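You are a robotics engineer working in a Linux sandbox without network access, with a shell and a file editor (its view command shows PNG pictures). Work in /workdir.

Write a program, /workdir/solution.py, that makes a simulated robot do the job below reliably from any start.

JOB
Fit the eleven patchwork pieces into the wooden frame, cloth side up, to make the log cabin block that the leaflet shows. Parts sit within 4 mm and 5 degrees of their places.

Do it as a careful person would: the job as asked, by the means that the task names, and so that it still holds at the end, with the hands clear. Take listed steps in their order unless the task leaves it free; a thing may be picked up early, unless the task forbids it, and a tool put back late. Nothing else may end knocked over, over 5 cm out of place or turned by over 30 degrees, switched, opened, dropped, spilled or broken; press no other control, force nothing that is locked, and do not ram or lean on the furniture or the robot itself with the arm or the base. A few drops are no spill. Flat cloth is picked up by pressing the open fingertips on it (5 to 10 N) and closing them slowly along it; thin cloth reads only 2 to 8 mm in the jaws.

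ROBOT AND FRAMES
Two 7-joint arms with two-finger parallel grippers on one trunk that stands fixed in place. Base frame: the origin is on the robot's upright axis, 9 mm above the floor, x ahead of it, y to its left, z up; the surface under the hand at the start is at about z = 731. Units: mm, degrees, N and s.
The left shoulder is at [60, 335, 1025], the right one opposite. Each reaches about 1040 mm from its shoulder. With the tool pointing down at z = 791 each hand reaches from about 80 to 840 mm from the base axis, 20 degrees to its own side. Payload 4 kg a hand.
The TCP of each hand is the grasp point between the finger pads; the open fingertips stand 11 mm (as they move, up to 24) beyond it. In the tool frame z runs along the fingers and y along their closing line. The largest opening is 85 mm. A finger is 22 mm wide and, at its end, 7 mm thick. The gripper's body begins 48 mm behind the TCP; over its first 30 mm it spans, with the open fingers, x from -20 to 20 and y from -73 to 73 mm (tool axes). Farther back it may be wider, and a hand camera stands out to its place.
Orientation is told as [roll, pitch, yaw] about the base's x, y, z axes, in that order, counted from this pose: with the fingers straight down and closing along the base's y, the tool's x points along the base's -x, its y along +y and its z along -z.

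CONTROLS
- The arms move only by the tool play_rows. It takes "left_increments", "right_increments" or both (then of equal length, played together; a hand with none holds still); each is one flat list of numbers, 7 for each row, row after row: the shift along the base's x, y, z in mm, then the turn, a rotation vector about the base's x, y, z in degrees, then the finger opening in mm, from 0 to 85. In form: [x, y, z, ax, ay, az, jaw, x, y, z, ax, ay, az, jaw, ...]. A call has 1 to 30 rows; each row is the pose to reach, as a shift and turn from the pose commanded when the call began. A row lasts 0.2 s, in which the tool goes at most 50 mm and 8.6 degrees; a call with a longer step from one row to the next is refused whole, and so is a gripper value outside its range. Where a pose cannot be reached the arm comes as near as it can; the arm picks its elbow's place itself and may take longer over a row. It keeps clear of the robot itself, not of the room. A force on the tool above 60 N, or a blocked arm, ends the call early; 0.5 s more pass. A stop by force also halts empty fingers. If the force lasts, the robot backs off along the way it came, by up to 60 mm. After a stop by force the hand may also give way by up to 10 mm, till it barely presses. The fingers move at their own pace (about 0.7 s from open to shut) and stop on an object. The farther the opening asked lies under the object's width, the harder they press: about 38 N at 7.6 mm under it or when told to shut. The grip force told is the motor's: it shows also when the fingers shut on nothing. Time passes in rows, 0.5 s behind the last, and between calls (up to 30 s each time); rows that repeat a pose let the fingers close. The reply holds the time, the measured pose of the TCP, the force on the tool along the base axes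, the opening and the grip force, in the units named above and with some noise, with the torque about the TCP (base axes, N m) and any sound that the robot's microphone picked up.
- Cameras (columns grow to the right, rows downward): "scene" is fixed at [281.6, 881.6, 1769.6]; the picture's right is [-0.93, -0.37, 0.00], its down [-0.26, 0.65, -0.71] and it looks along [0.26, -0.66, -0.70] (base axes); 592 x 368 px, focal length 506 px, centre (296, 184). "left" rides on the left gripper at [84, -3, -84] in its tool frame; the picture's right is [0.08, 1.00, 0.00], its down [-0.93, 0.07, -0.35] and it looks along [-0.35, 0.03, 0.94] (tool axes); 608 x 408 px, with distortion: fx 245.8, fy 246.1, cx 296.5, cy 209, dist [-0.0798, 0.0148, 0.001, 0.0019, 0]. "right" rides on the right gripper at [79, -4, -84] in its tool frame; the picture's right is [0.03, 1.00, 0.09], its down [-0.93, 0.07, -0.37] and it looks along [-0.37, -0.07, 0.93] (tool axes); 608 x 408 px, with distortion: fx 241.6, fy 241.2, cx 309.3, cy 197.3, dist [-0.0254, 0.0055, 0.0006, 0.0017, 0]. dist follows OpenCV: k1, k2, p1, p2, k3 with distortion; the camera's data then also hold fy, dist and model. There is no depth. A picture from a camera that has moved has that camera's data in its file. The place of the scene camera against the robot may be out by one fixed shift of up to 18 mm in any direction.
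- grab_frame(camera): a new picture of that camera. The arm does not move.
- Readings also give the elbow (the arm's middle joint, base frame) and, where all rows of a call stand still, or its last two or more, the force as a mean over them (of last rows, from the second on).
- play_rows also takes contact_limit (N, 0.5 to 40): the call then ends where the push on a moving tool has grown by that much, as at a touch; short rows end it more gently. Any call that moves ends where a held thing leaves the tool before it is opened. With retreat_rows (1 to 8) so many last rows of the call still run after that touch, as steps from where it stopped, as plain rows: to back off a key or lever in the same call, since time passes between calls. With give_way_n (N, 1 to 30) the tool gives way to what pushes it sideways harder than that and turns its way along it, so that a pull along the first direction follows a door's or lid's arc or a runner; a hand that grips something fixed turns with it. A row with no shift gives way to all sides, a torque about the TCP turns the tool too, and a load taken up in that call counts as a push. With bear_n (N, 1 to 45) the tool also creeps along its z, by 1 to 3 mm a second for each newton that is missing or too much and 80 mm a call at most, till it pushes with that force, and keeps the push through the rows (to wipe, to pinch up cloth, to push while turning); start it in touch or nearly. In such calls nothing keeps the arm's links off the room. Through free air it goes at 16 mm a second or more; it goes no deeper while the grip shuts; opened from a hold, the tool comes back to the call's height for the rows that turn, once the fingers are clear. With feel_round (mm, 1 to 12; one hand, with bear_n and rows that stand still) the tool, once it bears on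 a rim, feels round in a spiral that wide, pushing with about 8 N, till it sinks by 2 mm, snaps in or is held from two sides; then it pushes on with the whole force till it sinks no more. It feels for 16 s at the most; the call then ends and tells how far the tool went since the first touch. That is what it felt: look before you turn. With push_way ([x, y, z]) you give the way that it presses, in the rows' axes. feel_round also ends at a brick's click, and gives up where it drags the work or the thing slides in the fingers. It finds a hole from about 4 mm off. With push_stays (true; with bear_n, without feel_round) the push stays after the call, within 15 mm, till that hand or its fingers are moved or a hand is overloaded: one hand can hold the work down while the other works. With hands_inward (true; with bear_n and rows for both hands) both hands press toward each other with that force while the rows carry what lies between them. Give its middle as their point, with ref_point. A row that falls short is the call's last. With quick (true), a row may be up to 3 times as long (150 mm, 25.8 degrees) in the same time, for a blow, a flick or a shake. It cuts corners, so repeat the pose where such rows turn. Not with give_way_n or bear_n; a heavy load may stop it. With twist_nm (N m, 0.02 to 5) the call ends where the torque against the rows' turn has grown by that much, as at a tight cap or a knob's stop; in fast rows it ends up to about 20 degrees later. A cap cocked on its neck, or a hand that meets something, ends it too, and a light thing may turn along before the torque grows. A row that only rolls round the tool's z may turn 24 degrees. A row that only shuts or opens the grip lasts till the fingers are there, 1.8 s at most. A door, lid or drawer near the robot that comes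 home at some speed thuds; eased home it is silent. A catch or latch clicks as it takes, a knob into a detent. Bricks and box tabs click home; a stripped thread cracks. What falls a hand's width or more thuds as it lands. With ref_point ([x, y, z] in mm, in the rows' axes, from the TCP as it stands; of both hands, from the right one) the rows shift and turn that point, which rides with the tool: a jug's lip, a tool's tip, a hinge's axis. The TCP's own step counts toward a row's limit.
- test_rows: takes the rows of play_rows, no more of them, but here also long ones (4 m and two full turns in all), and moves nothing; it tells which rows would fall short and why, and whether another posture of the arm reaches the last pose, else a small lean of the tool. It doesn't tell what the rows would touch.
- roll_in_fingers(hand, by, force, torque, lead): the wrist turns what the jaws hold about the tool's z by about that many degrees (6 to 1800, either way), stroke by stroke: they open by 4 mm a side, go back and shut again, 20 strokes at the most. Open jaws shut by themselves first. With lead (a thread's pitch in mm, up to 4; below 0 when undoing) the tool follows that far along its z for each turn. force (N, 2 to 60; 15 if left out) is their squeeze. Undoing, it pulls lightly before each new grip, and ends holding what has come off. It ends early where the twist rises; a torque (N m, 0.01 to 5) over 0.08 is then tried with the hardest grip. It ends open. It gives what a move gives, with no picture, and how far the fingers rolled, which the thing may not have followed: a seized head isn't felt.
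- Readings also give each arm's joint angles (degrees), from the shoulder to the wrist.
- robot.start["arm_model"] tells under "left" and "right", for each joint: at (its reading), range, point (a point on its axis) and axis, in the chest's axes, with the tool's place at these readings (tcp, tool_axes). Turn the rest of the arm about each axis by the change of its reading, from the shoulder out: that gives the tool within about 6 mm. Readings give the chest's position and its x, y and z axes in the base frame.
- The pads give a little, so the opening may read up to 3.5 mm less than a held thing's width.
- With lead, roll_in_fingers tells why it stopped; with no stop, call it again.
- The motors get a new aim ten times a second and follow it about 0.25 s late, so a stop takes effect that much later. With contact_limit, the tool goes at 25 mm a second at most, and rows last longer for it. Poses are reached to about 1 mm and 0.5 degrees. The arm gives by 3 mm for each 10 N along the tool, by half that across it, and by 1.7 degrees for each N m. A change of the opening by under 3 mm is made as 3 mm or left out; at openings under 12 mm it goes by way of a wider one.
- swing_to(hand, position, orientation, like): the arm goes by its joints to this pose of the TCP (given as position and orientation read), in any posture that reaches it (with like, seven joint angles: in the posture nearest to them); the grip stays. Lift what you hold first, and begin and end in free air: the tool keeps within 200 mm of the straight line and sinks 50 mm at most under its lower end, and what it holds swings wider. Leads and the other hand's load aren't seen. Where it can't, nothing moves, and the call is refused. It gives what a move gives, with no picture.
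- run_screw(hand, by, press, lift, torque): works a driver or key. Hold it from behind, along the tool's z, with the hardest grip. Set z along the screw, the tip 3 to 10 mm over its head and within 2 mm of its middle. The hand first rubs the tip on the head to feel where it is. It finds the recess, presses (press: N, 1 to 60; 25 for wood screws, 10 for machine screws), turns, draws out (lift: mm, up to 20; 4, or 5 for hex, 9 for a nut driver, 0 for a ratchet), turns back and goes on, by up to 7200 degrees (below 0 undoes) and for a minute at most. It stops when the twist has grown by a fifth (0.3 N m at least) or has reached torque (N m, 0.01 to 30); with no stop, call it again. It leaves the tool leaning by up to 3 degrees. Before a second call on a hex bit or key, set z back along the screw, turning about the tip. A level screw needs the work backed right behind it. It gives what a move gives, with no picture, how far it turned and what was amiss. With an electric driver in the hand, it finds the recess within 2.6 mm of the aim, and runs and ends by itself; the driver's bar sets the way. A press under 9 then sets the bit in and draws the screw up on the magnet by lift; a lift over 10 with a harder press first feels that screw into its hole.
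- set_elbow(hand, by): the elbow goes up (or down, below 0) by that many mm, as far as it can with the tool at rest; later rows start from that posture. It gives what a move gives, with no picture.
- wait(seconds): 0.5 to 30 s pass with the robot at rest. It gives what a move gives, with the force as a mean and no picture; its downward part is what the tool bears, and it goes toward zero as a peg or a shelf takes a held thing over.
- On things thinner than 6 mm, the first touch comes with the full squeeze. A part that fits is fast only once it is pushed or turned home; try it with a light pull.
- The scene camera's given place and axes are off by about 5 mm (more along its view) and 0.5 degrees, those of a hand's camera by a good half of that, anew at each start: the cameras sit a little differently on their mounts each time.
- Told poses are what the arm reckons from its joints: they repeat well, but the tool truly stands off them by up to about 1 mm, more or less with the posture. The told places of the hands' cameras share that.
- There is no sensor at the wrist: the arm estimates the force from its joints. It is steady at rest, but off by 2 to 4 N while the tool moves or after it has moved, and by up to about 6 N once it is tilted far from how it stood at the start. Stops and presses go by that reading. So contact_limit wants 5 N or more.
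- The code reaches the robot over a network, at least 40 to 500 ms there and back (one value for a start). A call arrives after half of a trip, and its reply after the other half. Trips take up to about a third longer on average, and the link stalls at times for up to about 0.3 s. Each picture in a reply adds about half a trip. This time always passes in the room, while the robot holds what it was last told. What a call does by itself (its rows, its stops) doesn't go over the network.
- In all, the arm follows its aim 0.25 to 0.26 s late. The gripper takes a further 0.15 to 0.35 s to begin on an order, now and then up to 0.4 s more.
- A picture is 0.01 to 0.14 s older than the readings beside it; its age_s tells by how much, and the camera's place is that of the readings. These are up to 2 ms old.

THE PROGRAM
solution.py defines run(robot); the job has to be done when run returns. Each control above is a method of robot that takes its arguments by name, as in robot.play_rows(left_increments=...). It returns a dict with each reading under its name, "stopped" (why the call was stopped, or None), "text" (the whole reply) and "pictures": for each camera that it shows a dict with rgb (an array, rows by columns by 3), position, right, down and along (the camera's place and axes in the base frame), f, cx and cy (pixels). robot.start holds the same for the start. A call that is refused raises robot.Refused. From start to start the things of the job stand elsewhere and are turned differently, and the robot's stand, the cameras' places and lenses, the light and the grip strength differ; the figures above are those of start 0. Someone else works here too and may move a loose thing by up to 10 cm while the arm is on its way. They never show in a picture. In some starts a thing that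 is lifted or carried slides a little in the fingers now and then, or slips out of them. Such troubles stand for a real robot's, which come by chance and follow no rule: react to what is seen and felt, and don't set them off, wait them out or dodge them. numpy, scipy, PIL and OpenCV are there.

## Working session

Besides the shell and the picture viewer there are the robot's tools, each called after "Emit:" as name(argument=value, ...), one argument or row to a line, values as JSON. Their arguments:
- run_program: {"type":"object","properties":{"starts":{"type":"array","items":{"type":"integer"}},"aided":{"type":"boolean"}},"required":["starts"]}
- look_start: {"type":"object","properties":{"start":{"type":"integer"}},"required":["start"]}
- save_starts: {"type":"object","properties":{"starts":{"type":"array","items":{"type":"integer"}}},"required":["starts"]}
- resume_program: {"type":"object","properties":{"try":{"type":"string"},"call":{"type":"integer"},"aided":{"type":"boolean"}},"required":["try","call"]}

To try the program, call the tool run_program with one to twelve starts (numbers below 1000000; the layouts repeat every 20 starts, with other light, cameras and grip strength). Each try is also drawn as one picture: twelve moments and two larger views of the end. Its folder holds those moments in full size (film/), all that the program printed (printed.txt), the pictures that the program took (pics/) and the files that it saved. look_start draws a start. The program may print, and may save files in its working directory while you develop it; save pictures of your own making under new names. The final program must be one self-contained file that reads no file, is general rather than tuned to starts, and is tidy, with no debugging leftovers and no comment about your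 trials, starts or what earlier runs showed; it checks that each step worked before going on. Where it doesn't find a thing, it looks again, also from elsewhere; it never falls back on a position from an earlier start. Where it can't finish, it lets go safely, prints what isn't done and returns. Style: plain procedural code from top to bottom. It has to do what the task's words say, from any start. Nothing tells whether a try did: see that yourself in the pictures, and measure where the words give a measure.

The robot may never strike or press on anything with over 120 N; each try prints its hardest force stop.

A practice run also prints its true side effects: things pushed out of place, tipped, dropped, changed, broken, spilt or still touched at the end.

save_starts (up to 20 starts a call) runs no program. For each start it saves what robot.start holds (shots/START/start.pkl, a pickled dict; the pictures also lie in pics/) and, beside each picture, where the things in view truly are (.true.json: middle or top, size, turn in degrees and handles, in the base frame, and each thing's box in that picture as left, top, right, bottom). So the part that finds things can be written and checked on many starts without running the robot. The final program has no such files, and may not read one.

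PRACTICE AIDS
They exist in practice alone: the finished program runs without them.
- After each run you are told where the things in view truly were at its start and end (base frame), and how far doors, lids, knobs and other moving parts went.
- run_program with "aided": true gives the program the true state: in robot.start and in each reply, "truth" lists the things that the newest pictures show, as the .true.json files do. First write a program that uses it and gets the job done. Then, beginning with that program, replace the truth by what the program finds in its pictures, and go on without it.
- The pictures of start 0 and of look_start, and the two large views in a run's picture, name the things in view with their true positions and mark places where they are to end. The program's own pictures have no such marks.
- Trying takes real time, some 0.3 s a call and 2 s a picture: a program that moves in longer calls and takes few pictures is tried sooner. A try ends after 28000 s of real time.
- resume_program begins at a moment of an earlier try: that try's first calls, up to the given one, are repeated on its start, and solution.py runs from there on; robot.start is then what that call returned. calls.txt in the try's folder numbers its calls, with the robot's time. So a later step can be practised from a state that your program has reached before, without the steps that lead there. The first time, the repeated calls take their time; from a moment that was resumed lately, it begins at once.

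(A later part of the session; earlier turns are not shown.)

```bash
cd /workdir && sed -n 1330,1700p solution.py
```

```text
def next_piece(job):
    return next((name for name in job.places if name not in job.fitted), None)


def in_the_way(job):
    """A piece that lies over the inside of the frame before its turn, if there is one."""
    for name, piece in job.pieces.items():
        spots = carried(inverse(job.frame) @ piece.pose, piece_balls(piece.half)[:, :3])
        if name not in job.fitted + [next_piece(job)] and np.abs(spots[:, :2]).max(1).min() < INNER * job.unit:
            return name
    return None


# ------------------------------------------------------------ getting about

def hand_balls(job, hand, jaw=None):
    """The outline of a hand with what it holds, both as it is and with the opening that it is about to take."""
    balls = gripper_balls(job.reading[hand + "_opening"])
    if job.held and job.held.hand == hand:
        load = piece_balls(job.held.half)
        load[:, :3] = carried(inverse(job.held.hold), load[:, :3])
        balls = np.vstack([balls, load])
    return np.vstack([balls, gripper_balls(jaw)]) if jaw is not None else balls


def raised(job, pose, balls):
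    """The pose, lifted if need be so that the balls pass over all the low things."""
    ceiling = max([job.board[2, 3] + 24] + [carried(pose, CORNERS * half)[:, 2].max() for pose, half in piece_boxes(job)])
    return shift(z=max(0.0, ceiling + 12 - lowest(pose, balls))) @ pose


def route(job, hand, goal, jaw=None):
    """Poses, one a row, that lead over the low things and round the tall ones to the goal."""
    balls, boxes = hand_balls(job, hand, jaw), tall_boxes(job, hand)
    ends = [raised(job, pose, balls) for pose in (job.aim[hand], goal)]
    home = np.append(carried(job.board, [-130, 110 * SIDE[hand], 0])[:2], 0)
    wanted, best = min(15.0, room(ends, balls, boxes) - 1), (-np.inf, [])
    for part in (0, 0.2, 0.4, 0.7, 1):
        first, last = (shift(*part * (home - pose[:3, 3] * [1, 1, 0])) @ pose for pose in ends)
        wound = present_winding(job, hand) + wrapped(winding(job, hand, first) - winding(job, hand, ends[0]))
        stations = [first] + [raised(job, pose, balls) for pose in sweep(job, hand, first, wound, last)] + [ends[1]]
        free = room(stations, balls, boxes) - 20 * (not (6 < wound < 354 and 6 < winding(job, hand, last) < 354))
        if free > best[0]:
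            best = free, stations
        if free > wanted:
            break
    if best[0] < min(0.0, wanted - 3):
        raise Stuck(f"there is no free way for the {hand} hand")
    poses = [job.aim[hand]]
    for station in [ends[0]] + best[1] + [goal]:
        if not np.allclose(station, poses[-1], atol=0.003):
            poses += straight(poses[-1], station, 20.0 if station is goal or station is ends[0] else 42.0, 8.0)
    return poses[1:] + [goal]


def rows_with_elbow_in(job, hand, poses):
    """How many of the poses can be gone through before the elbow swings out toward the unseen room."""
    for count, (pose, elbow) in enumerate(zip(poses, elbow_track(job, hand, poses))):
        outward = SIDE[hand] * turn(z=heading(arm_line(job, hand, pose)))[:3, 1]
        wide = SIDE[hand] * carried(inverse(job.board), elbow)[1] > job.leeway - 95
        if wide and (elbow - job.shoulder[hand]) @ outward > 65:
            return count
    return len(poses)


def tuck_elbow(job, hand):
    """Raise the elbow to its highest place, where it stands out least."""
    line, upper_arm = arm_line(job, hand, job.aim[hand]), job.reading[hand + "_elbow"] - job.shoulder[hand]
    line /= np.linalg.norm(line)
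    spoke = upper_arm - (upper_arm @ line) * line
    lacking = np.linalg.norm(spoke) * np.hypot(*line[:2]) - spoke[2]
    if lacking > 1:
        job.reading = job.robot.set_elbow(hand=hand, by=float(lacking + 10))


def go(job, hand, goal, jaw=None):
    """Take a hand to a pose in free air, with a second try if it merely falls short."""
    for _ in range(2):
        poses, arrived, least = route(job, hand, goal, jaw), True, 0
        while poses and arrived:
            count = max(least, rows_with_elbow_in(job, hand, poses))
            arrived, poses, least = play(job, hand, poses[:count], jaw), poses[count:], 1
            if poses and arrived:
                tuck_elbow(job, hand)
        if arrived:
            return
        if job.reading["stopped"]:
            break
    raise Stuck(f"the {hand} hand did not arrive ({job.reading['stopped'] or 'it fell short'})")


def travel(job, hand, goal, jaw=None):
    """The same, with the other hand taken out of its way first."""
    other = OTHER[hand]
    if np.linalg.norm((job.aim[other] - parked(job, other))[:3, 3]) > 25:
        go(job, other, parked(job, other))
    go(job, hand, goal, jaw)


def straighten(job, hand):
    """If an arm's shoulder is turned far or bent backward, swing it into a posture well within its joints' limits."""
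    angles = job.reading[hand + "_joint angles"]
    if abs(angles[0]) > 75 or angles[1] < 12 or angles[5] < 0:
        go(job, hand, tool_pose([450, 290 * SIDE[hand], job.board[2, 3] + 300], 60 * SIDE[hand]))
        job.reading = job.robot.swing_to(
            hand=hand, position=job.reading[hand + "_position"], orientation=job.reading[hand + "_orientation"],
            like=[5, 15, 0, 90, 0, 75, 115])
        job.aim[hand] = measured(job, hand)


def rise(job, hand, height):
    """Go straight up, out of touch with anything."""
    move(job, hand, shift(z=8) @ job.aim[hand], shift(z=height) @ job.aim[hand], step=16)


def look_at(job, hand, target, distance, yaws, lean=0):
    """Take a picture of a point, with the tool at whichever of the yaws is the handiest."""
    options = []
    for yaw, more, farther in product(yaws, (0, 12, 24), (0, 60)):
        pose = viewpoint(job, hand, np.asarray(target, float), distance + farther, yaw, lean + more)
        if workable(job, hand, [pose], 85) and room([pose], hand_balls(job, hand), tall_boxes(job, hand)) > 15:
            options.append((spin_to(job, hand, pose) / 8 + np.linalg.norm(lean_and_yaw(pose)[0]) + farther / 3, pose))
    if not options:
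        return []
    travel(job, hand, min(options, key=lambda option: option[0])[1], None if job.held else 85)
    return [look(job, hand)]


def look_aslant(job, hand, target, distance, wound, lean=0):
    """The same with the tool turned about so far outward from the arm's direction."""
    yaw = heading(np.asarray(target) - job.shoulder[hand]) + SIDE[hand] * wound
    return look_at(job, hand, target, distance, [yaw], lean) or look_at(
        job, hand, target, distance, yaw + np.array([-40, -20, 20, 40]), lean)


def nearer_hand(job, point):
    return min(HANDS, key=lambda hand: np.linalg.norm(point - job.shoulder[hand]))


def feel(job, hand, point):
    """Lower the shut fingers gently on a point. Gives the height of what they meet, or None."""
    yaws = lean_and_yaw(job.aim[hand])[1] + np.arange(0, 360, 30)
    for pose in by_least_spin(job, hand, [poking(job, hand, point, yaw) for yaw in yaws]):
        if workable(job, hand, [pose, shift(z=30) @ pose], 0):
            travel(job, hand, shift(z=14) @ pose, 0)
            height = None
            for _ in range(3):
                if move(job, hand, shift(z=-14) @ pose, step=2, contact_limit=6):
                    height = None
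                    break
                height, last = lowest(measured(job, hand), gripper_balls(0)), height
                if height < point[2] + 2 or (last and last - height < 1):
                    break
            rise(job, hand, 30)
            return height
    return None


# ---------------------------------------------------------- finding things

def begin(robot):
    """All that is known of the job. Until the board is found, it is taken to lie straight ahead."""
    job = SimpleNamespace(
        robot=robot, reading=robot.start, aim={}, jaw={}, shoulder={}, mount={}, fix={}, grey={}, felt={},
        unit=32.0, pieces={}, places={}, fitted=[], fallen=set(), clutter=[], held=None, views=[])
    for hand in HANDS:
        job.aim[hand] = measured(job, hand)
        job.jaw[hand] = min(85.0, robot.start[hand + "_opening"])
        job.shoulder[hand] = np.array([60.0, 335.0 * SIDE[hand], robot.start["chest position"][2]])
        picture = robot.start["pictures"].get(hand) or robot.grab_frame(camera=hand)["pictures"][hand]
        job.mount[hand] = inverse(job.aim[hand]) @ camera_pose(picture)
        job.fix[hand] = np.eye(4)
        job.views.append(make_view(job, hand, picture, job.jaw[hand]))
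        job.grey[hand] = grey_tone(job.views[-1:])
    assume_board(job, shift(660, 0, TABLE_GUESS + 2 * BOARD[2]), 110)
    return job


def assume_board(job, pose, beyond):
    """Take the board to lie here. The arms keep within so far beyond its ends, and off where the leaflet may stand."""
    job.board, job.leeway = pose, BOARD[1] + beyond
    job.leaflet = (pose @ shift(BOARD[0] + 10) @ turn(y=-62) @ shift(150, 0, -20), np.array([160.0, 290.0, 20.0]))


def first_sight(job, hands):
    """Find the empty frame and the board roughly, from high up."""
    for (x, y), hand in product(((650, 30), (600, 180), (740, 0), (520, 0)), hands):
        job.views += look_aslant(job, hand, [x, y * SIDE[hand], job.board[2, 3]], 390, 25)
        job.frame, job.unit, job.fix = search_frame(job, job.views, job.board[2, 3]), 32.0, dict.fromkeys(HANDS, np.eye(4))
        if job.frame is not None and calibrate(job, job.views, (14, 8, 4, 3)) > 0.45:
            assume_board(job, job.frame, 200)
            return
    raise Stuck("the frame was not found")


def survey(job, hand):
    """Pictures of the hand's side of the board. They also tell the colour of the light there."""
    spots = ((0, 200, 100), (80, 290, 25), (-50, 290, 25))
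    views = [view for x, y, wound in spots
             for view in look_aslant(job, hand, carried(job.board, [x, y * SIDE[hand], 0]), 310, wound)]
    if views:
        job.grey[hand] = grey_tone(views)
    return views


def get_bearings(job):
    """Find the frame, learn from it how the cameras truly sit, read the leaflet and find the pieces."""
    hands = sorted(HANDS, key=lambda hand: abs(job.aim[hand][1, 3]))
    first_sight(job, hands)
    views, of_leaflet = job.views[2:], []
    for hand in hands:
        for wound, distance, lean in ((25, 200, 20), (25, 250, 0), (110, 240, 0), (195, 250, 0)):
            views += look_aslant(job, hand, job.frame[:3, 3], distance, wound, lean)
        views += survey(job, hand)
        of_leaflet += look_aslant(job, hand, carried(job.board, [220, -110, 50]), 260, 25, 40)
    quality = calibrate(job, job.views[:2] + views, (10, 6, 3, 2))
    if quality < 0.55:
        raise Stuck("the pictures of the frame do not agree")
    for hand in hands[::-1]:
        floor = feel(job, hand, carried(job.frame, [-20, 20 * SIDE[hand], FLOOR * job.unit]))
        if floor is None or abs(floor - job.frame[2, 3] - FLOOR * job.unit) > 5:
            raise Stuck("the frame's floor is not where it was seen")
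        job.felt[hand] = floor
    calibrate(job, views, (3, 2))
    job.first_frame = job.frame
    find_board(job, views, job.frame)
    for y, hand in product((-60, 80, -180, 0), hands[::-1]):
        if read_leaflet(job, of_leaflet):
            break
        of_leaflet += look_aslant(job, hand, carried(job.board, [230, y, 70]), 240, 25, 45)
    else:
        raise Stuck("the leaflet could not be read")
    search_pieces(job, list(CLOTHS), "cloth", views, job.board, 300, 540)
    find_clutter(job, views)
    look_for(job, views, job.board, 300, 540)


def fit_frame(job, views, guess, far=6.0):
    """The frame's pose near a guess, by its outer walls; None if the views do not show it there."""
    pose, boxes = guess, [(pose, half + 1) for pose, half in piece_boxes(job)]
    if job.held:
        boxes.append((views[-1].tool @ inverse(job.held.hold), job.held.half + 2))
    for reach in (far, 2.5):
        span = np.ceil(reach * views[-1].focal[0] / (views[-1].told[2, 3] - guess[2, 3])) + 2
        profiles = frame_profiles(job, views, pose, span, False, boxes)
        pose = snapped(job, voted(job, pose, profiles, level_steps(reach, 0.4 * reach)), profiles, LEVEL)
    clear = support(job, pose, profiles)[1]
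    return pose if len(clear) > 12 and clear.mean() > 0.6 else None


def move_frame(job, pose):
    """Note the frame's new pose; what is fitted has gone with it."""
    for name in job.fitted:
        job.pieces[name].pose = pose @ inverse(job.frame) @ job.pieces[name].pose
    job.frame = pose


def find_frame(job, hand):
    """Look at the frame, which is loose, and note where it is now. Gives the picture."""
    guess = job.frame
    for attempt in range(4):
        views = look_at(job, hand, guess[:3, 3], 280, heading(guess[:3, 0]) + np.arange(0, 360, 30) + 15 * attempt)
        pose = fit_frame(job, views, guess, 6.0 if guess is job.frame else 14.0) if views else None
        if pose is not None:
            move_frame(job, pose)
            return views
        views += look_aslant(job, hand, job.frame[:3, 3], 400, 25 + 60 * attempt)
        found = search_frame(job, views, job.frame[2, 3])
        guess = job.frame if found is None else found
    raise Stuck("the frame is no longer to be seen")


def missing(job):
    return [name for name in CLOTHS if name not in job.pieces]


def examine_fallen(job, hand, name, piece):
    """Look from above and both sides at a piece that may lie any way up. One on edge gets its cloth side as its y."""
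    views, found = [], piece
    for side in (0, 1, -1):
        yaws = heading(found.pose[:3, 0]) + (0 if side else 90) + np.add.outer([0, 180], [0, -25, 25]).ravel()
        target = carried(shift(*found.pose[:3, 3]) @ turn(z=heading(found.pose[:3, 0])), [0, 110 * side, 0])
        views += look_at(job, hand, target, 170 + 8 * LENGTH[name], yaws)
        found = fit_any_way_up(job, name, views, fit_piece(job, name, found.face, views, found.pose, 14.0))
        if found.conviction < 0.3:
            break
    if found.face == "edge":
        boxes = frame_boxes(job) + piece_boxes(job, name)
        front, rear = (printedness(job, name, views, found.pose @ turn(x=angle), boxes) or 1.8 for angle in (-90, 90))
        found.pose = found.pose @ turn(z=180 * (rear > front))
    return found, views


def examine(job, hand, name, piece, looks=1):
    """Look closely at where a piece should be, from more sides if one leaves doubt. Gives what is found there."""
    if name in job.fallen:
        return examine_fallen(job, hand, name, piece)
    views, found = [], piece
    for count, angle in enumerate((90, 35, 145)):
        yaws = heading(piece.pose[:3, 0]) + angle + np.add.outer([0, 180], [0, -20, 20]).ravel()
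        views += look_at(job, hand, piece.pose[:3, 3], 200, yaws, 12 * count)
        found = fit_piece(job, name, "cloth", views, piece.pose, 14.0)
        sure = found.conviction > 0.8
        if len(views) >= (looks if sure and found.level else 2) and (sure or found.conviction < 0.3):
            break
    return found, views


def look_for(job, views, area, half_x, half_y):
    """Search an area for the missing pieces, lying low or high, and go to look at what is doubtful."""
    doubtful = []
    for face, height in product(FACES, (0, -2 * BOARD[2], 10, 21)):
        names = [name for name in missing(job) if face == "cloth" or name in job.fallen]
        if views and names:
            doubtful += search_pieces(job, names, face, views, area @ shift(z=height), half_x, half_y)
    visited = []
    for name, piece in sorted(doubtful, key=lambda entry: -entry[1].conviction):
        spot = piece.pose[:3, 3]
        earlier = [np.linalg.norm(spot - other) for whose, other in visited if whose == name]
        if unclaimed(job, name, piece) and len(earlier) < 2 and min(earlier, default=np.inf) > 20:
            visited.append((name, spot))
            piece = examine(job, nearer_hand(job, spot), name, piece, 2)[0]
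            if piece.conviction > SURE - 0.05 and unclaimed(job, name, piece):
                job.pieces[name] = piece


def take_stock(job):
    """Find the frame, the board and the next piece afresh, and all others that are not where they were noted."""
    views = find_frame(job, nearer_hand(job, job.frame[:3, 3]))
    for hand in HANDS:
        views += survey(job, hand)
    find_board(job, views, job.board)
    job.fallen.add(next_piece(job))
    for name in set(job.pieces) - set(job.fitted):
        piece = job.pieces[name]
        if name == next_piece(job) or fit_piece(job, name, piece.face, views, piece.pose, 4.0).conviction < 0.5:
            del job.pieces[name]
    look_for(job, views, job.board, 300, 540)


def find_missing(job):
    """Go over the board and the table round it until the next piece has been found."""
    spots = [(0, 270, 330, 25), (0, 0, 330, 25), (-150, 120, 260, 60), (130, 130, 260, 100),
             (120, 380, 260, 100), (-130, 380, 260, 60), (-220, 250, 380, 25), (0, 480, 380, 60)]
    for (x, y, distance, wound), hand in product(spots, HANDS):
        if next_piece(job) in job.pieces:
            return
        area = job.board @ shift(x, y * SIDE[hand])
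        look_for(job, look_aslant(job, hand, area[:3, 3], distance, wound), area, 0.7 * distance, 0.8 * distance)
    if next_piece(job) not in job.pieces:
        raise Stuck(f"the {next_piece(job)} piece was not found")


def sight(job, hand, name):
    """Make sure of where a piece lies just now. If it is gone, look round about. Tells whether it was there."""
    last = job.pieces[name]
    piece, views = examine(job, hand, name, last)
    if piece.conviction > SURE - 0.1:
        job.pieces[name] = piece
        return True
    del job.pieces[name]
    area = shift(*last.pose[:2, 3], job.board[2, 3])
    look_for(job, views + look_at(job, hand, area[:3, 3], 330, range(0, 360, 30)), area, 220, 220)
    return False


# --------------------------------------------------------- handling pieces

def fine_print(view):
    """The small marks in a picture, without its light and shade."""
    light = cv2.GaussianBlur(view.rgb.mean(-1), (0, 0), 1.1)
```

```bash
cd /workdir && sed -n 1700,2040p solution.py
```

```text
    light = cv2.GaussianBlur(view.rgb.mean(-1), (0, 0), 1.1)
    marks = light / (cv2.medianBlur(np.round(light).astype(np.uint8), 15) + 0.01) - 1
    return marks / np.sqrt(cv2.GaussianBlur(marks ** 2, (0, 0), 6.0) + 1e-4)


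def slide_in_fingers(job, view):
    """How the held piece has slid since it was gripped, in its own axes, and how well its print matches then."""
    held = job.held
    eye = SimpleNamespace(**{**vars(view), "told": held.first_hold @ job.mount[held.hand]})
    spots = plane_grid(shift(z=held.half[2]), *held.half[:2] - 2.5, 1.2).reshape(-1, 3)
    pixels = project(job, eye, spots)
    spots = spots[((pixels > 12) & (pixels < np.array(view.rgb.shape[1::-1]) - 25)).all(1)]
    before, now = sampled(fine_print(held.view), project(job, eye, spots)), fine_print(view)
    doubt = 0.005 + np.array([1, 1, 0, 1]) * 0.06 / LENGTH[held.name]

    def slid(step):
        return shift(*step[:3]) @ turn(y=np.degrees(step[3] / (held.half[0] + 20)))

    def match(step):
        after = sampled(now, project(job, eye, carried(slid(step), spots)))
        return np.corrcoef(before, after)[0, 1] - np.abs(step) @ doubt - 0.2 * max(step[2], 0)

    steps = [np.array([x, 0, z, tip]) for x, z, tip in product(range(-3, 4), range(-9, 1), range(-4, 5))]
    tries = [minimize(lambda step: -match(step), step, method="Nelder-Mead",
                      options={"initial_simplex": step + 0.5 * np.eye(5, 4), "xatol": 0.05, "fatol": 0.002})
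             for step in sorted(steps, key=match)[-4:]]
    best = min(tries, key=lambda found: found.fun)
    return slid(best.x), -best.fun


def pick(job, name, grasp):
    """Take a piece up. Tells whether the hand has it."""
    hand, piece = grasp.hand, job.pieces[name]
    travel(job, hand, approach(piece, grasp, 40), grasp.opening)
    view, boxes = look(job, hand), piece_boxes(job, name) + frame_boxes(job)[1:]
    clear = support(job, piece.pose, piece_profiles(job, name, piece.face, [view], piece.pose, 7, boxes), 6.0)[1]
    matches = colour_matches(job, name, piece.face, [view], piece.pose, boxes)
    if (len(clear) > 3 and clear.mean() < 0.5) or min(matches, default=1) < 0.2:
        return False
    move(job, hand, approach(piece, grasp, 17), step=12)
    if not move(job, hand, approach(piece, grasp, 0), step=3.5, contact_limit=7):
        rise(job, hand, 40)
        return False
    play(job, hand, [job.aim[hand]] * 2, grasp.width - 12)
    if abs(job.reading[hand + "_opening"] - grasp.width) > 4.5:
        play(job, hand, [job.aim[hand]], grasp.opening)
        rise(job, hand, 40)
        return False
    # The jaws centre the piece between them, so only what the hand is off along it and upward remains.
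    off = (inverse(piece.pose @ turn(z=grasp.quarter)) @ measured(job, hand) - grasp.hold)[:3, 3]
    hold = shift(off[0], 0, off[2]) @ grasp.hold
    job.held = SimpleNamespace(hand=hand, name=name, face=piece.face, half=piece.half, width=grasp.width,
                               hold=hold, first_hold=hold, view=look(job, hand))
    del job.pieces[name]
    rise(job, hand, 38)
    return True


def check_hold(job):
    """Note how the piece sits in the fingers now. Gives the picture, and how far it slid since the last look."""
    held = job.held
    view, corners = look(job, held.hand), CORNERS * held.half
    slide, match = slide_in_fingers(job, view)
    if match < (0.15 if LENGTH[held.name] == 1 else 0.3):
        return view, np.inf
    before, held.hold = held.hold, inverse(slide) @ held.first_hold
    return view, np.abs(carried(before @ inverse(held.hold), corners) - corners).max()


def part_with(job):
    """Note the held piece where it should come to lie from here. Gives how it was held."""
    held, job.held = job.held, None
    pose = settled(measured(job, held.hand) @ inverse(held.hold), held.half, fixed_boxes(job) + piece_boxes(job))
    job.pieces[held.name] = SimpleNamespace(pose=pose, half=held.half, face=held.face, level=pose[2, 2] > 0.9999)
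    return held


def release(job, wider):
    """Open the fingers by so much and draw them up, along their pads."""
    held = part_with(job)
    start = job.aim[held.hand]
    play(job, held.hand, [start] * 2, held.width + wider)
    way = np.array([0, 0, 1]) - start[2, 1] * start[:3, 1]
    move(job, held.hand, shift(*8 * way) @ start, shift(*30 * way / way[2]) @ start, step=16)


def set_aside(job):
    """Set the held piece down on a free spot."""
    hand, tool = job.held.hand, free_spot(job, job.held.name)
    travel(job, hand, shift(z=16) @ tool)
    spot = tool @ inverse(job.held.hold)
    check_hold(job)
    move(job, hand, spot @ job.held.hold, step=3, contact_limit=6)
    release(job, 14)


def push(job, hand, start, end):
    """Lower the shut fingers at the start and take them to the end."""
    travel(job, hand, shift(z=15) @ start, 0)
    down = move(job, hand, start, step=3, contact_limit=6)
    done = down and move(job, hand, end, step=4, contact_limit=12)
    back = (start - end)[:3, 3] * 2.5 / np.linalg.norm((start - end)[:3, 3]) * down
    away = shift(*back) @ job.aim[hand]
    move(job, hand, away, shift(z=8) @ away, shift(z=25) @ away, step=17)


def drag(job, name, hand, start, stroke, spin=0.0):
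    """Press the shut fingers lightly on a piece's top and draw it along and round. It lags behind them a little."""
    piece = job.pieces[name]
    end = nudged(piece.pose, np.array([*stroke, 0, 0, spin])) @ inverse(piece.pose) @ start
    travel(job, hand, shift(z=12) @ start, 0)
    if not move(job, hand, shift(z=-8) @ start, step=2, contact_limit=5):
        move(job, hand, end @ inverse(start) @ job.aim[hand], step=4, swing=1.5, bear_n=7, push_way=[0, 0, -1])
        piece.pose = settled(shift(*0.8 * stroke) @ piece.pose, piece.half, fixed_boxes(job) + piece_boxes(job, name))
    rise(job, hand, 45)


def frame_in_place(job, view):
    """Whether a picture taken low over the frame, with a piece in hand, has the frame where it was noted."""
    boxes = [(pose, half + 2) for pose, half in piece_boxes(job) + [(view.tool @ inverse(job.held.hold), job.held.half)]]
    clear = support(job, job.frame, frame_profiles(job, [view], job.frame, 5, False, boxes), 4.0)[1]
    return len(clear) >= 4 and clear.mean() > 0.7


def best_laying(job):
    """Of the ways to lay the held piece, one with little roll and spin that nudges the frame toward where it began."""
    held = job.held
    place = place_of(job, held.name)
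    drift = (place - job.first_frame @ inverse(job.frame) @ place)[:3, 3]
    for roll in BANKS:
        ways = layings(job, held.hand, held.name, held.hold, roll)
        if ways:
            return min(ways, key=lambda poses: spin_to(job, held.hand, poses[0]) / 30
                       + np.sign(drift @ (poses[1] - poses[0])[:3, 3]))
    return None


def lay(job):
    """Carry the held piece over the frame and lay it in. Tells whether it went in; if not, it is still held."""
    hand, poses = job.held.hand, best_laying(job)
    for _ in range(3):
        if poses is None:
            return False
        travel(job, hand, raised(job, poses[0], hand_balls(job, hand)))
        view, slid = check_hold(job)
        if slid > 10:
            return False
        if not frame_in_place(job, view):
            before = job.frame
            find_frame(job, hand)
            slid = np.inf if np.abs(job.frame - before).max() > 2 else slid
        poses = best_laying(job)
        if slid < 3 and poses is not None:
            break
    else:
        return False
    dipped, touching, level, down = poses
    travel(job, hand, shift(z=10) @ dipped)
    if not move(job, hand, dipped, dipped, touching, touching, level, down, step=2.5, swing=2.0, tries=2, contact_limit=7):
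        if measured(job, hand)[2, 3] > down[2, 3] + 3:
            rise(job, hand, 30)
            return False
    release(job, 7)
    return True


def offset_from_place(job, name, piece):
    """How far a piece is off its place: along it, outward, upward (mm) and turned (degrees)."""
    off = inverse(place_of(job, name)) @ piece.pose
    return np.append(off[:3, 3], wrapped(heading(off[:3, 0]), 90 if LENGTH[name] == 1 else 180))


def seat(job, hand, name):
    """Push a piece that lies on the frame's floor out against its neighbour. Gives the hand that did it, or None.

    The fingers stand square to the place and push toward the end that lags. If they would lean
    sideways much, and so turn a short piece with one corner, the other hand does it.
    """
    off, place, half = offset_from_place(job, name, job.pieces[name]), place_of(job, name), half_sizes(job, name)
    along = -np.sign(off[3]) * (abs(off[3]) > 1.5) * (half[0] - half[1]) / 2
    lag = -off[1] + (abs(along) + 11) * abs(np.radians(off[3]))
    edge, options = carried(place, [along, -half[1] - lag, half[2]]), []
    for cost, which in ((0, hand), (7, OTHER[hand])) if free_rows(job, name) else ():
        poses = pushing(job, which, name, edge, place[:3, 1], lag + (INNER - 3) * job.unit + SNUG)
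        if poses:
            options.append((cost + np.degrees(abs(poses[0][2, 0])) / LENGTH[name], which, poses))
    if not options:
        return None
    _, hand, poses = min(options, key=lambda option: option[0])
    push(job, hand, *poses)
    job.pieces[name].pose = place
    return hand


def confirm(job, hand, name, across, askew):
    """Count a piece as fitted if it is felt to be down, and seen within so many mm and degrees of its place."""
    top = np.append(place_of(job, name)[:2, 3], job.felt[hand] + THICK * job.unit)
    height = feel(job, hand, top)
    views = find_frame(job, hand)
    for other in list(job.fitted):
        matches = colour_matches(job, other, "cloth", views, place_of(job, other), ())
        if matches and np.mean(matches) < 0.3:
            job.fitted.remove(other)
    fits = [fit_from(job, name, "cloth", views, place_of(job, name) @ shift(y=y), 7.0) for y in (0, -14)]
    piece = surest(fits)
    off = offset_from_place(job, name, piece)
    down = height is not None and -3.5 < height - top[2] < 2.2
    if down and piece.conviction > 0.4 and abs(off[0]) < 3 and -across < off[1] < 3 and abs(off[3]) < askew:
        piece.pose, piece.level = place_of(job, name) @ shift(*off[:2]), True
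        job.pieces[name] = piece
        job.fitted.append(name)


def correct(job, name):
    """Ease a piece home that lies nearly in its place. Tells whether it was near enough for that."""
    piece = job.pieces[name]
    off, hand = offset_from_place(job, name, piece), None
    if (np.abs(off) < [4, job.unit, 2.5, 12]).all():
        hand = seat(job, nearer_hand(job, piece.pose[:3, 3]), name)
    if not hand:
        stroke = (place_of(job, name) - piece.pose)[:3, 3] * [1.3, 1.3, 0]
        near = np.hypot(*off[:2]) < 0.6 * job.unit and abs(off[3]) < max(5, 25 / LENGTH[name] ** 2)
        hand, start = (dragging(job, name, piece, stroke) if near else None) or (None, None)
        if not hand:
            return False
        drag(job, name, hand, start, stroke, -1.3 * off[3])
    confirm(job, hand, name, 3.0, 4.0)
    return True


def relocate(job, name):
    """Bring a piece to where it lies level and free: lift it there, or draw it toward where it can be lifted."""
    piece = job.pieces[name]
    grasp = any_grasp(job, name, piece)
    slide = best_slide(job, name, piece) if not grasp or grasp.cost > 13 else None
    if slide and (not grasp or slide.cost + 8 < grasp.cost):
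        drag(job, name, *slide.press, slide.stroke)
    elif not grasp:
        raise Stuck(f"the {name} piece cannot be reached")
    elif pick(job, name, grasp):
        set_aside(job)


def turn_up(job, name):
    """Give a piece a quarter turn toward cloth side up: set it down tipped so far that it settles on the next face."""
    piece = job.pieces[name]
    if piece.face == "edge":
        grasp, angle, face = any_grasp(job, name, piece), 42, "cloth"
    elif LENGTH[name] > 2:
        raise Stuck(f"the {name} piece lies cloth side down and is too long to be turned in the fingers")
    else:
        grasp, angle, face = piece.level and turning_grasp(job, name, piece), 82, "edge"
    if not grasp:
        relocate(job, name)
    elif pick(job, name, grasp):
        held, half = job.held, half_sizes(job, name, face)
        tipped = shift(0, half[1], -half[2]) @ turn(x=angle) @ shift(0, *held.half[1:])
        held.hold, held.half, held.face = tipped @ held.hold, half, face
        tool = free_spot(job, name)
        travel(job, held.hand, shift(z=20) @ tool)
        move(job, held.hand, shift(z=-1) @ tool, step=3, contact_limit=6)
        release(job, 10)


def advance(job, name, may_correct):
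    """Take the next step with a piece: into its place if that can be done, or else toward where it can."""
    piece, due = job.pieces[name], name == next_piece(job)
    grasp = direct_grasp(job, name, piece) if due and piece.level else None
    if not sight(job, grasp.hand if grasp else nearer_hand(job, piece.pose[:3, 3]), name):
        return
    piece = job.pieces[name]
    if piece.face != "cloth":
        turn_up(job, name)
        return
    if due and may_correct and correct(job, name):
        return
    grasp = direct_grasp(job, name, piece) if due and piece.level else None
    if not grasp:
        relocate(job, name)
    elif pick(job, name, grasp):
        if lay(job):
            confirm(job, seat(job, grasp.hand, name) or grasp.hand, name, 1.8, min(2.7, 7 / LENGTH[name]))
        else:
            set_aside(job)


# ------------------------------------------------------------------ the job

def work_on(job, attempt):
    """One more attempt at what is due."""
    if job.held:
        set_aside(job)
    for hand in HANDS:
        straighten(job, hand)
    if not job.places:
        get_bearings(job)
        return
    if attempt % 5 == 0:
        take_stock(job)
    find_missing(job)
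    advance(job, in_the_way(job) or next_piece(job), attempt % 3 != 1)


def put_down(job):
    """Lower what is held right where it is, until it touches, and let go."""
    hand = job.held.hand
    depth = lowest(job.aim[hand], hand_balls(job, hand)) - job.board[2, 3] + 2 * BOARD[2]
    move(job, hand, shift(z=-depth) @ job.aim[hand], step=4, contact_limit=6)
    release(job, 10)


def attempted(job, step, *arguments):
    """Carry out a step; if it cannot be done, say why."""
    try:
        step(job, *arguments)
    except (Stuck, job.robot.Refused) as trouble:
        print(f"Trouble: {trouble}")


def run(robot):
    job, attempts = begin(robot), {}
    while len(job.fitted) < len(CLOTHS):
        due = next_piece(job)
        attempts[due] = attempts.get(due, 0) + 1
        if attempts[due] > (16 if due else 3):
            break
        attempted(job, work_on, attempts[due])
    for step in (set_aside, put_down):
        if job.held:
            attempted(job, step)
    for hand in HANDS:
        attempted(job, go, hand, parked(job, hand))
    left_out = [name for name in CLOTHS if name not in job.fitted]
    print("Not fitted: " + ", ".join(left_out) if left_out else "All eleven pieces are fitted.")
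```

Emit:
run_program(
  starts=[220,221,222,223,224,225,226,227,228,229],
)

```text
start 220: the program ran to its end; ended at 744 s after 346 calls; force stops 0; side effects: none; picture: runs/031_start220/film.png
truly, at the start (base frame, mm): red patchwork square middle [557.0, 61.0, 748.0], turned 172.0 degrees; cream patchwork square middle [521.0, -110.0, 748.0], turned -38.0 degrees; yellow patchwork strip middle [805.0, -247.0, 748.0], turned -133.0 degrees; green patchwork strip middle [873.0, 243.0, 748.0], turned -72.0 degrees; teal patchwork strip middle [736.0, -294.0, 748.0], turned 160.0 degrees; pink patchwork strip middle [702.0, 116.0, 748.0], turned 179.0 degrees; white patchwork strip middle [733.0, 179.0, 748.0], turned -179.0 degrees; blue patchwork strip middle [578.0, -220.0, 748.0], turned 147.0 degrees; purple patchwork strip middle [772.0, 309.0, 748.0], turned 112.0 degrees; orange patchwork strip middle [660.0, -333.0, 748.0], turned -23.0 degrees; beige patchwork strip middle [644.0, -407.0, 748.0], turned 151.0 degrees; wooden block frame middle [687.0, -59.0, 747.0], turned -97.0 degrees; red-edged project board middle [687.0, -59.0, 736.0], turned -97.0 degrees
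truly, at the end (base frame, mm): red patchwork square middle [701.0, -43.0, 753.0], turned -95.0 degrees; cream patchwork square middle [699.0, -76.0, 753.0], turned 85.0 degrees; yellow patchwork strip middle [666.0, -58.0, 753.0], turned -95.0 degrees; green patchwork strip middle [687.0, -10.0, 753.0], turned 175.0 degrees; teal patchwork strip middle [733.0, -48.0, 753.0], turned -95.0 degrees; pink patchwork strip middle [695.0, -109.0, 753.0], turned 175.0 degrees; white patchwork strip middle [635.0, -53.0, 753.0], turned 85.0 degrees; blue patchwork strip middle [691.0, 22.0, 753.0], turned 175.0 degrees; purple patchwork strip middle [766.0, -50.0, 753.0], turned 84.0 degrees; orange patchwork strip middle [692.0, -141.0, 753.0], turned -5.0 degrees; beige patchwork strip middle [603.0, -51.0, 753.0], turned 85.0 degrees; orange thread reel middle [555.0, 686.0, 749.0], turned -97.0 degrees; pattern binder middle [865.0, -563.0, 900.0], turned -78.0 degrees; case middle [764.0, 687.0, 757.0], turned -97.0 degrees
All eleven pieces are fitted.

start 221: the program ran to its end; ended at 644 s after 349 calls; force stops 0; side effects: none; picture: runs/031_start221/film.png
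truly, at the start (base frame, mm): red patchwork square middle [548.0, 298.0, 758.0], turned 119.0 degrees; cream patchwork square middle [505.0, -24.0, 758.0], turned -167.0 degrees; yellow patchwork strip middle [790.0, 240.0, 758.0], turned 52.0 degrees; green patchwork strip middle [639.0, -266.0, 758.0], turned -41.0 degrees; teal patchwork strip middle [709.0, 113.0, 758.0], turned 178.0 degrees; pink patchwork strip middle [766.0, -310.0, 758.0], turned -74.0 degrees; white patchwork strip middle [672.0, 172.0, 758.0], turned -173.0 degrees; blue patchwork strip middle [636.0, -421.0, 758.0], turned -143.0 degrees; purple patchwork strip middle [618.0, -320.0, 758.0], turned -20.0 degrees; orange patchwork strip middle [466.0, -189.0, 757.0], turned 129.0 degrees; beige patchwork strip middle [668.0, 318.0, 758.0], turned -122.0 degrees; wooden block frame middle [655.0, -52.0, 757.0], turned -94.0 degrees; red-edged project board middle [655.0, -52.0, 746.0], turned -94.0 degrees
truly, at the end (base frame, mm): red patchwork square middle [672.0, -39.0, 763.0], turned 87.0 degrees; cream patchwork square middle [669.0, -72.0, 763.0], turned -93.0 degrees; yellow patchwork strip middle [638.0, -53.0, 763.0], turned -94.0 degrees; green patchwork strip middle [660.0, -7.0, 763.0], turned -4.0 degrees; teal patchwork strip middle [704.0, -42.0, 763.0], turned -94.0 degrees; pink patchwork strip middle [666.0, -104.0, 763.0], turned -4.0 degrees; white patchwork strip middle [607.0, -51.0, 763.0], turned -94.0 degrees; blue patchwork strip middle [662.0, 24.0, 763.0], turned -4.0 degrees; purple patchwork strip middle [735.0, -46.0, 763.0], turned 86.0 degrees; orange patchwork strip middle [664.0, -135.0, 763.0], turned 176.0 degrees; beige patchwork strip middle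 [576.0, -49.0, 763.0], turned -94.0 degrees; pattern binder middle [815.0, -592.0, 899.0], turned -87.0 degrees; orange thread reel middle [476.0, 696.0, 761.0], turned -101.0 degrees; case middle [695.0, 737.0, 768.0], turned -94.0 degrees
All eleven pieces are fitted.

start 222: the program ran to its end; ended at 798 s after 387 calls; force stops 0; side effects: none; picture: runs/031_start222/film.png
truly, at the start (base frame, mm): red patchwork square middle [532.0, -345.0, 757.0], turned -137.0 degrees; cream patchwork square middle [587.0, 37.0, 757.0], turned -129.0 degrees; yellow patchwork strip middle [670.0, -286.0, 757.0], turned 22.0 degrees; green patchwork strip middle [721.0, 176.0, 757.0], turned -23.0 degrees; teal patchwork strip middle [765.0, -315.0, 757.0], turned -164.0 degrees; pink patchwork strip middle [839.0, 120.0, 757.0], turned -151.0 degrees; white patchwork strip middle [544.0, -251.0, 757.0], turned 49.0 degrees; blue patchwork strip middle [881.0, 249.0, 757.0], turned -85.0 degrees; purple patchwork strip middle [692.0, -383.0, 757.0], turned 1.0 degrees; orange patchwork strip middle [723.0, 225.0, 757.0], turned 161.0 degrees; beige patchwork strip middle [759.0, -483.0, 756.0], turned 26.0 degrees; pattern binder middle [828.0, -627.0, 911.0], turned -91.0 degrees
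truly, at the end (base frame, mm): red patchwork square middle [731.0, -71.0, 762.0], turned -101.0 degrees; cream patchwork square middle [725.0, -105.0, 762.0], turned -101.0 degrees; yellow patchwork strip middle [697.0, -82.0, 762.0], turned 79.0 degrees; green patchwork strip middle [722.0, -37.0, 762.0], turned -11.0 degrees; teal patchwork strip middle [764.0, -80.0, 762.0], turned -101.0 degrees; pink patchwork strip middle [720.0, -136.0, 762.0], turned 169.0 degrees; white patchwork strip middle [666.0, -76.0, 762.0], turned 79.0 degrees; blue patchwork strip middle [728.0, -7.0, 762.0], turned 169.0 degrees; purple patchwork strip middle [794.0, -85.0, 762.0], turned -101.0 degrees; orange patchwork strip middle [714.0, -166.0, 762.0], turned 169.0 degrees; beige patchwork strip middle [636.0, -70.0, 762.0], turned 79.0 degrees; pattern binder middle [828.0, -627.0, 911.0], turned -91.0 degrees
Trouble: the blue piece slipped out of the fingers
All eleven pieces are fitted.

start 223: the program ran to its end; ended at 688 s after 333 calls; force stops 0; side effects: none; picture: runs/031_start223/film.png
truly, at the start (base frame, mm): red patchwork square middle [520.0, 150.0, 763.0], turned 178.0 degrees; cream patchwork square middle [504.0, -145.0, 763.0], turned -108.0 degrees; yellow patchwork strip middle [792.0, 335.0, 760.0], turned 108.0 degrees; green patchwork strip middle [678.0, -166.0, 763.0], turned -137.0 degrees; teal patchwork strip middle [765.0, 172.0, 763.0], turned 102.0 degrees; pink patchwork strip middle [777.0, -294.0, 763.0], turned 8.0 degrees; white patchwork strip middle [622.0, 244.0, 763.0], turned 45.0 degrees; blue patchwork strip middle [548.0, -238.0, 763.0], turned -173.0 degrees; purple patchwork strip middle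 [600.0, 359.0, 763.0], turned 5.0 degrees; orange patchwork strip middle [658.0, -273.0, 763.0], turned 14.0 degrees; beige patchwork strip middle [643.0, -340.0, 763.0], turned -176.0 degrees; wooden block frame middle [625.0, 3.0, 762.0], turned -89.0 degrees; red-edged project board middle [625.0, 3.0, 750.0], turned -89.0 degrees
truly, at the end (base frame, mm): red patchwork square middle [640.0, 20.0, 768.0], turned -179.0 degrees; cream patchwork square middle [640.0, -14.0, 768.0], turned 1.0 degrees; yellow patchwork strip middle [608.0, 4.0, 768.0], turned -89.0 degrees; green patchwork strip middle [623.0, 52.0, 768.0], turned 1.0 degrees; teal patchwork strip middle [674.0, 20.0, 768.0], turned 91.0 degrees; pink patchwork strip middle [641.0, -47.0, 768.0], turned 1.0 degrees; white patchwork strip middle [576.0, 1.0, 768.0], turned 91.0 degrees; blue patchwork strip middle [624.0, 84.0, 768.0], turned -179.0 degrees; purple patchwork strip middle [706.0, 19.0, 768.0], turned -89.0 degrees; orange patchwork strip middle [642.0, -78.0, 768.0], turned 1.0 degrees; beige patchwork strip middle [544.0, 2.0, 768.0], turned -89.0 degrees; orange thread reel middle [395.0, 725.0, 764.0], turned -89.0 degrees; pattern binder middle [859.0, -506.0, 910.0], turned -88.0 degrees; case middle [603.0, 753.0, 773.0], turned -89.0 degrees; tomato pincushion middle [911.0, 440.0, 766.0]
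All eleven pieces are fitted.

start 224: the program ran to its end; ended at 975 s after 495 calls; force stops 0; side effects: none; picture: runs/031_start224/film.png
truly, at the start (base frame, mm): red patchwork square middle [545.0, 295.0, 748.0], turned 126.0 degrees; cream patchwork square middle [556.0, -39.0, 746.0], turned -120.0 degrees; yellow patchwork strip middle [730.0, 429.0, 748.0], turned -63.0 degrees; green patchwork strip middle [862.0, -37.0, 748.0], turned 147.0 degrees; teal patchwork strip middle [826.0, -92.0, 748.0], turned -6.0 degrees; pink patchwork strip middle [754.0, 289.0, 748.0], turned 38.0 degrees; white patchwork strip middle [632.0, -169.0, 748.0], turned 87.0 degrees; blue patchwork strip middle [711.0, 349.0, 748.0], turned -175.0 degrees; purple patchwork strip middle [764.0, -149.0, 748.0], turned -4.0 degrees; orange patchwork strip middle [731.0, 504.0, 747.0], turned -2.0 degrees; beige patchwork strip middle [779.0, -268.0, 747.0], turned -153.0 degrees; wooden block frame middle [710.0, 113.0, 747.0], turned -82.0 degrees; red-edged project board middle [710.0, 113.0, 736.0], turned -82.0 degrees
truly, at the end (base frame, mm): red patchwork square middle [718.0, 128.0, 753.0], turned 97.0 degrees; cream patchwork square middle [724.0, 98.0, 753.0], turned 7.0 degrees; yellow patchwork strip middle [690.0, 109.0, 753.0], turned -83.0 degrees; green patchwork strip middle [701.0, 159.0, 753.0], turned 7.0 degrees; teal patchwork strip middle [750.0, 132.0, 753.0], turned -83.0 degrees; pink patchwork strip middle [727.0, 68.0, 753.0], turned 7.0 degrees; white patchwork strip middle [660.0, 107.0, 753.0], turned 97.0 degrees; blue patchwork strip middle [698.0, 189.0, 753.0], turned -173.0 degrees; purple patchwork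 strip middle [780.0, 138.0, 753.0], turned -83.0 degrees; orange patchwork strip middle [731.0, 39.0, 753.0], turned 7.0 degrees; beige patchwork strip middle [630.0, 103.0, 753.0], turned -83.0 degrees
Trouble: the orange piece slipped out of the fingers
Trouble: the blue piece slipped out of the fingers
Trouble: the teal piece slipped out of the fingers
All eleven pieces are fitted.

start 225: the program ran to its end; ended at 692 s after 350 calls; force stops 0; side effects: none; picture: runs/031_start225/film.png
truly, at the start (base frame, mm): red patchwork square middle [522.0, 25.0, 758.0], turned -58.0 degrees; cream patchwork square middle [597.0, -215.0, 758.0], turned 47.0 degrees; yellow patchwork strip middle [808.0, 260.0, 758.0], turned -104.0 degrees; green patchwork strip middle [733.0, -198.0, 758.0], turned -15.0 degrees; teal patchwork strip middle [733.0, 138.0, 758.0], turned -166.0 degrees; pink patchwork strip middle [782.0, -250.0, 758.0], turned -161.0 degrees; white patchwork strip middle [668.0, 173.0, 758.0], turned -146.0 degrees; blue patchwork strip middle [553.0, -319.0, 758.0], turned -83.0 degrees; purple patchwork strip middle [740.0, -330.0, 758.0], turned 6.0 degrees; orange patchwork strip middle [685.0, 323.0, 758.0], turned 157.0 degrees; beige patchwork strip middle [740.0, -408.0, 758.0], turned 3.0 degrees; wooden block frame middle [682.0, -47.0, 757.0], turned -84.0 degrees; red-edged project board middle [682.0, -47.0, 745.0], turned -84.0 degrees
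truly, at the end (base frame, mm): red patchwork square middle [696.0, -29.0, 763.0], turned -84.0 degrees; cream patchwork square middle [698.0, -60.0, 763.0], turned -174.0 degrees; yellow patchwork strip middle [664.0, -46.0, 763.0], turned 96.0 degrees; green patchwork strip middle [675.0, 2.0, 763.0], turned 6.0 degrees; teal patchwork strip middle [726.0, -24.0, 763.0], turned 95.0 degrees; pink patchwork strip middle [702.0, -91.0, 763.0], turned -174.0 degrees; white patchwork strip middle [634.0, -49.0, 763.0], turned -84.0 degrees; blue patchwork strip middle [673.0, 33.0, 763.0], turned 6.0 degrees; purple patchwork strip middle [757.0, -22.0, 763.0], turned 96.0 degrees; orange patchwork strip middle [704.0, -121.0, 763.0], turned 6.0 degrees; beige patchwork strip middle [604.0, -53.0, 763.0], turned 96.0 degrees; case middle [597.0, 698.0, 768.0], turned -84.0 degrees
All eleven pieces are fitted.

start 226: the program ran to its end; ended at 760 s after 361 calls; force stops 0; side effects: none; picture: runs/031_start226/film.png
truly, at the start (base frame, mm): red patchwork square middle [539.0, 159.0, 751.0], turned -39.0 degrees; cream patchwork square middle [541.0, 101.0, 751.0], turned -80.0 degrees; yellow patchwork strip middle [812.0, 254.0, 751.0], turned 157.0 degrees; green patchwork strip middle [624.0, -252.0, 751.0], turned -132.0 degrees; teal patchwork strip middle [682.0, 110.0, 751.0], turned -159.0 degrees; pink patchwork strip middle [804.0, -308.0, 751.0], turned 75.0 degrees; white patchwork strip middle [548.0, -282.0, 751.0], turned -96.0 degrees; blue patchwork strip middle [701.0, 171.0, 751.0], turned -4.0 degrees; purple patchwork strip middle [629.0, 234.0, 751.0], turned -10.0 degrees; orange patchwork strip middle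 [674.0, -330.0, 751.0], turned 7.0 degrees; beige patchwork strip middle [679.0, -422.0, 751.0], turned 175.0 degrees
truly, at the end (base frame, mm): red patchwork square middle [684.0, -44.0, 756.0], turned -93.0 degrees; cream patchwork square middle [682.0, -77.0, 756.0], turned 177.0 degrees; yellow patchwork strip middle [649.0, -58.0, 756.0], turned 87.0 degrees; green patchwork strip middle [672.0, -7.0, 756.0], turned -3.0 degrees; teal patchwork strip middle [720.0, -44.0, 756.0], turned 87.0 degrees; pink patchwork strip middle [682.0, -111.0, 756.0], turned -3.0 degrees; white patchwork strip middle [616.0, -56.0, 756.0], turned -93.0 degrees; blue patchwork strip middle [672.0, 26.0, 756.0], turned -3.0 degrees; purple patchwork strip middle [753.0, -47.0, 756.0], turned -93.0 degrees; orange patchwork strip middle [681.0, -144.0, 756.0], turned -3.0 degrees; beige patchwork strip middle [583.0, -53.0, 756.0], turned -93.0 degrees; pattern binder middle [864.0, -625.0, 896.0], turned -96.0 degrees
Trouble: the purple piece slipped out of the fingers
Trouble: the blue piece slipped out of the fingers
All eleven pieces are fitted.

start 227: the program ran to its end; ended at 759 s after 395 calls; force stops 0; side effects: none; picture: runs/031_start227/film.png
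truly, at the start (base frame, mm): red patchwork square middle [510.0, 118.0, 762.0], turned 34.0 degrees; cream patchwork square middle [526.0, 288.0, 762.0], turned -104.0 degrees; yellow patchwork strip middle [741.0, -116.0, 762.0], turned -22.0 degrees; green patchwork strip middle [813.0, 379.0, 762.0], turned 4.0 degrees; teal patchwork strip middle [728.0, 217.0, 762.0], turned -172.0 degrees; pink patchwork strip middle [848.0, -204.0, 759.0], turned 86.0 degrees; white patchwork strip middle [646.0, 353.0, 762.0], turned 4.0 degrees; blue patchwork strip middle [538.0, -179.0, 762.0], turned 90.0 degrees; purple patchwork strip middle [697.0, -194.0, 762.0], turned -37.0 degrees; orange patchwork strip middle [825.0, 459.0, 758.0], turned 151.0 degrees; beige patchwork strip middle [654.0, -325.0, 760.0], turned 163.0 degrees; wooden block frame middle [669.0, 68.0, 761.0], turned -89.0 degrees; red-edged project board middle [669.0, 68.0, 749.0], turned -89.0 degrees
truly, at the end (base frame, mm): red patchwork square middle [682.0, 84.0, 767.0], turned 2.0 degrees; cream patchwork square middle [683.0, 52.0, 767.0], turned -179.0 degrees; yellow patchwork strip middle [651.0, 68.0, 767.0], turned 91.0 degrees; green patchwork strip middle [668.0, 117.0, 767.0], turned 2.0 degrees; teal patchwork strip middle [716.0, 85.0, 767.0], turned 91.0 degrees; pink patchwork strip middle [684.0, 21.0, 767.0], turned -179.0 degrees; white patchwork strip middle [620.0, 67.0, 767.0], turned -89.0 degrees; blue patchwork strip middle [665.0, 148.0, 767.0], turned 1.0 degrees; purple patchwork strip middle [747.0, 86.0, 767.0], turned 91.0 degrees; orange patchwork strip middle [686.0, -10.0, 767.0], turned -179.0 degrees; beige patchwork strip middle [588.0, 67.0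, 767.0], turned 91.0 degrees; pattern binder middle [910.0, -428.0, 914.0], turned -85.0 degrees; case middle [669.0, 832.0, 772.0], turned -65.0 degrees
Trouble: the beige piece slipped out of the fingers
All eleven pieces are fitted.

start 228: the program ran to its end; ended at 615 s after 330 calls; force stops 0; side effects: none; picture: runs/031_start228/film.png
truly, at the start (base frame, mm): red patchwork square middle [486.0, 233.0, 753.0], turned -51.0 degrees; cream patchwork square middle [482.0, 31.0, 753.0], turned -44.0 degrees; yellow patchwork strip middle [642.0, -130.0, 753.0], turned -126.0 degrees; green patchwork strip middle [771.0, 364.0, 753.0], turned 34.0 degrees; teal patchwork strip middle [784.0, 207.0, 753.0], turned 96.0 degrees; pink patchwork strip middle [721.0, -159.0, 753.0], turned 161.0 degrees; white patchwork strip middle [506.0, -174.0, 753.0], turned 35.0 degrees; blue patchwork strip middle [661.0, 272.0, 753.0], turned -168.0 degrees; purple patchwork strip middle [664.0, -228.0, 753.0], turned -17.0 degrees; orange patchwork strip middle [655.0, 362.0, 753.0], turned 22.0 degrees; beige patchwork strip middle [697.0, -289.0, 753.0], turned -15.0 degrees; wooden block frame middle [643.0, 67.0, 752.0], turned -91.0 degrees; red-edged project board middle [643.0, 67.0, 740.0], turned -91.0 degrees; pattern binder middle [824.0, -450.0, 889.0], turned -88.0 degrees
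truly, at the end (base frame, mm): red patchwork square middle [659.0, 81.0, 758.0], turned -91.0 degrees; cream patchwork square middle [659.0, 50.0, 758.0], turned -1.0 degrees; yellow patchwork strip middle [627.0, 67.0, 758.0], turned -91.0 degrees; green patchwork strip middle [644.0, 115.0, 758.0], turned -1.0 degrees; teal patchwork strip middle [692.0, 81.0, 758.0], turned 89.0 degrees; pink patchwork strip middle [658.0, 20.0, 758.0], turned 179.0 degrees; white patchwork strip middle [597.0, 68.0, 758.0], turned 89.0 degrees; blue patchwork strip middle [645.0, 146.0, 758.0], turned 179.0 degrees; purple patchwork strip middle [723.0, 81.0, 758.0], turned -91.0 degrees; orange patchwork strip middle [658.0, -11.0, 758.0], turned -1.0 degrees; beige patchwork strip middle [566.0, 69.0, 758.0], turned -91.0 degrees; pattern binder middle [824.0, -450.0, 889.0], turned -88.0 degrees
All eleven pieces are fitted.

start 229: the program ran to its end; ended at 768 s after 378 calls; force stops 0; side effects: none; picture: runs/031_start229/film.png
truly, at the start (base frame, mm): red patchwork square middle [496.0, 228.0, 755.0], turned -130.0 degrees; cream patchwork square middle [503.0, 5.0, 755.0], turned -109.0 degrees; yellow patchwork strip middle [800.0, 335.0, 755.0], turned 0.0 degrees; green patchwork strip middle [637.0, -97.0, 755.0], turned 12.0 degrees; teal patchwork strip middle [618.0, 233.0, 755.0], turned -164.0 degrees; pink patchwork strip middle [756.0, -133.0, 755.0], turned -170.0 degrees; white patchwork strip middle [495.0, -204.0, 755.0], turned 161.0 degrees; blue patchwork strip middle [680.0, 358.0, 755.0], turned 157.0 degrees; purple patchwork strip middle [685.0, -195.0, 755.0], turned 177.0 degrees; orange patchwork strip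 middle [727.0, 442.0, 755.0], turned 16.0 degrees; beige patchwork strip middle [758.0, -289.0, 755.0], turned -39.0 degrees; wooden block frame middle [648.0, 76.0, 754.0], turned -88.0 degrees; red-edged project board middle [648.0, 76.0, 742.0], turned -88.0 degrees
truly, at the end (base frame, mm): red patchwork square middle [663.0, 91.0, 760.0], turned -179.0 degrees; cream patchwork square middle [663.0, 55.0, 760.0], turned -178.0 degrees; yellow patchwork strip middle [628.0, 73.0, 760.0], turned -88.0 degrees; green patchwork strip middle [644.0, 125.0, 760.0], turned -178.0 degrees; teal patchwork strip middle [697.0, 92.0, 760.0], turned -89.0 degrees; pink patchwork strip middle [663.0, 21.0, 760.0], turned -179.0 degrees; white patchwork strip middle [594.0, 72.0, 760.0], turned -89.0 degrees; blue patchwork strip middle [644.0, 159.0, 760.0], turned -179.0 degrees; purple patchwork strip middle [732.0, 91.0, 760.0], turned -89.0 degrees; orange patchwork strip middle [665.0, -13.0, 760.0], turned 1.0 degrees; beige patchwork strip middle [560.0, 71.0, 760.0], turned -89.0 degrees; pattern binder middle [887.0, -461.0, 888.0], turned -92.0 degrees
Trouble: the orange piece slipped out of the fingers
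Trouble: the cream piece slipped out of the fingers
All eleven pieces are fitted.
```

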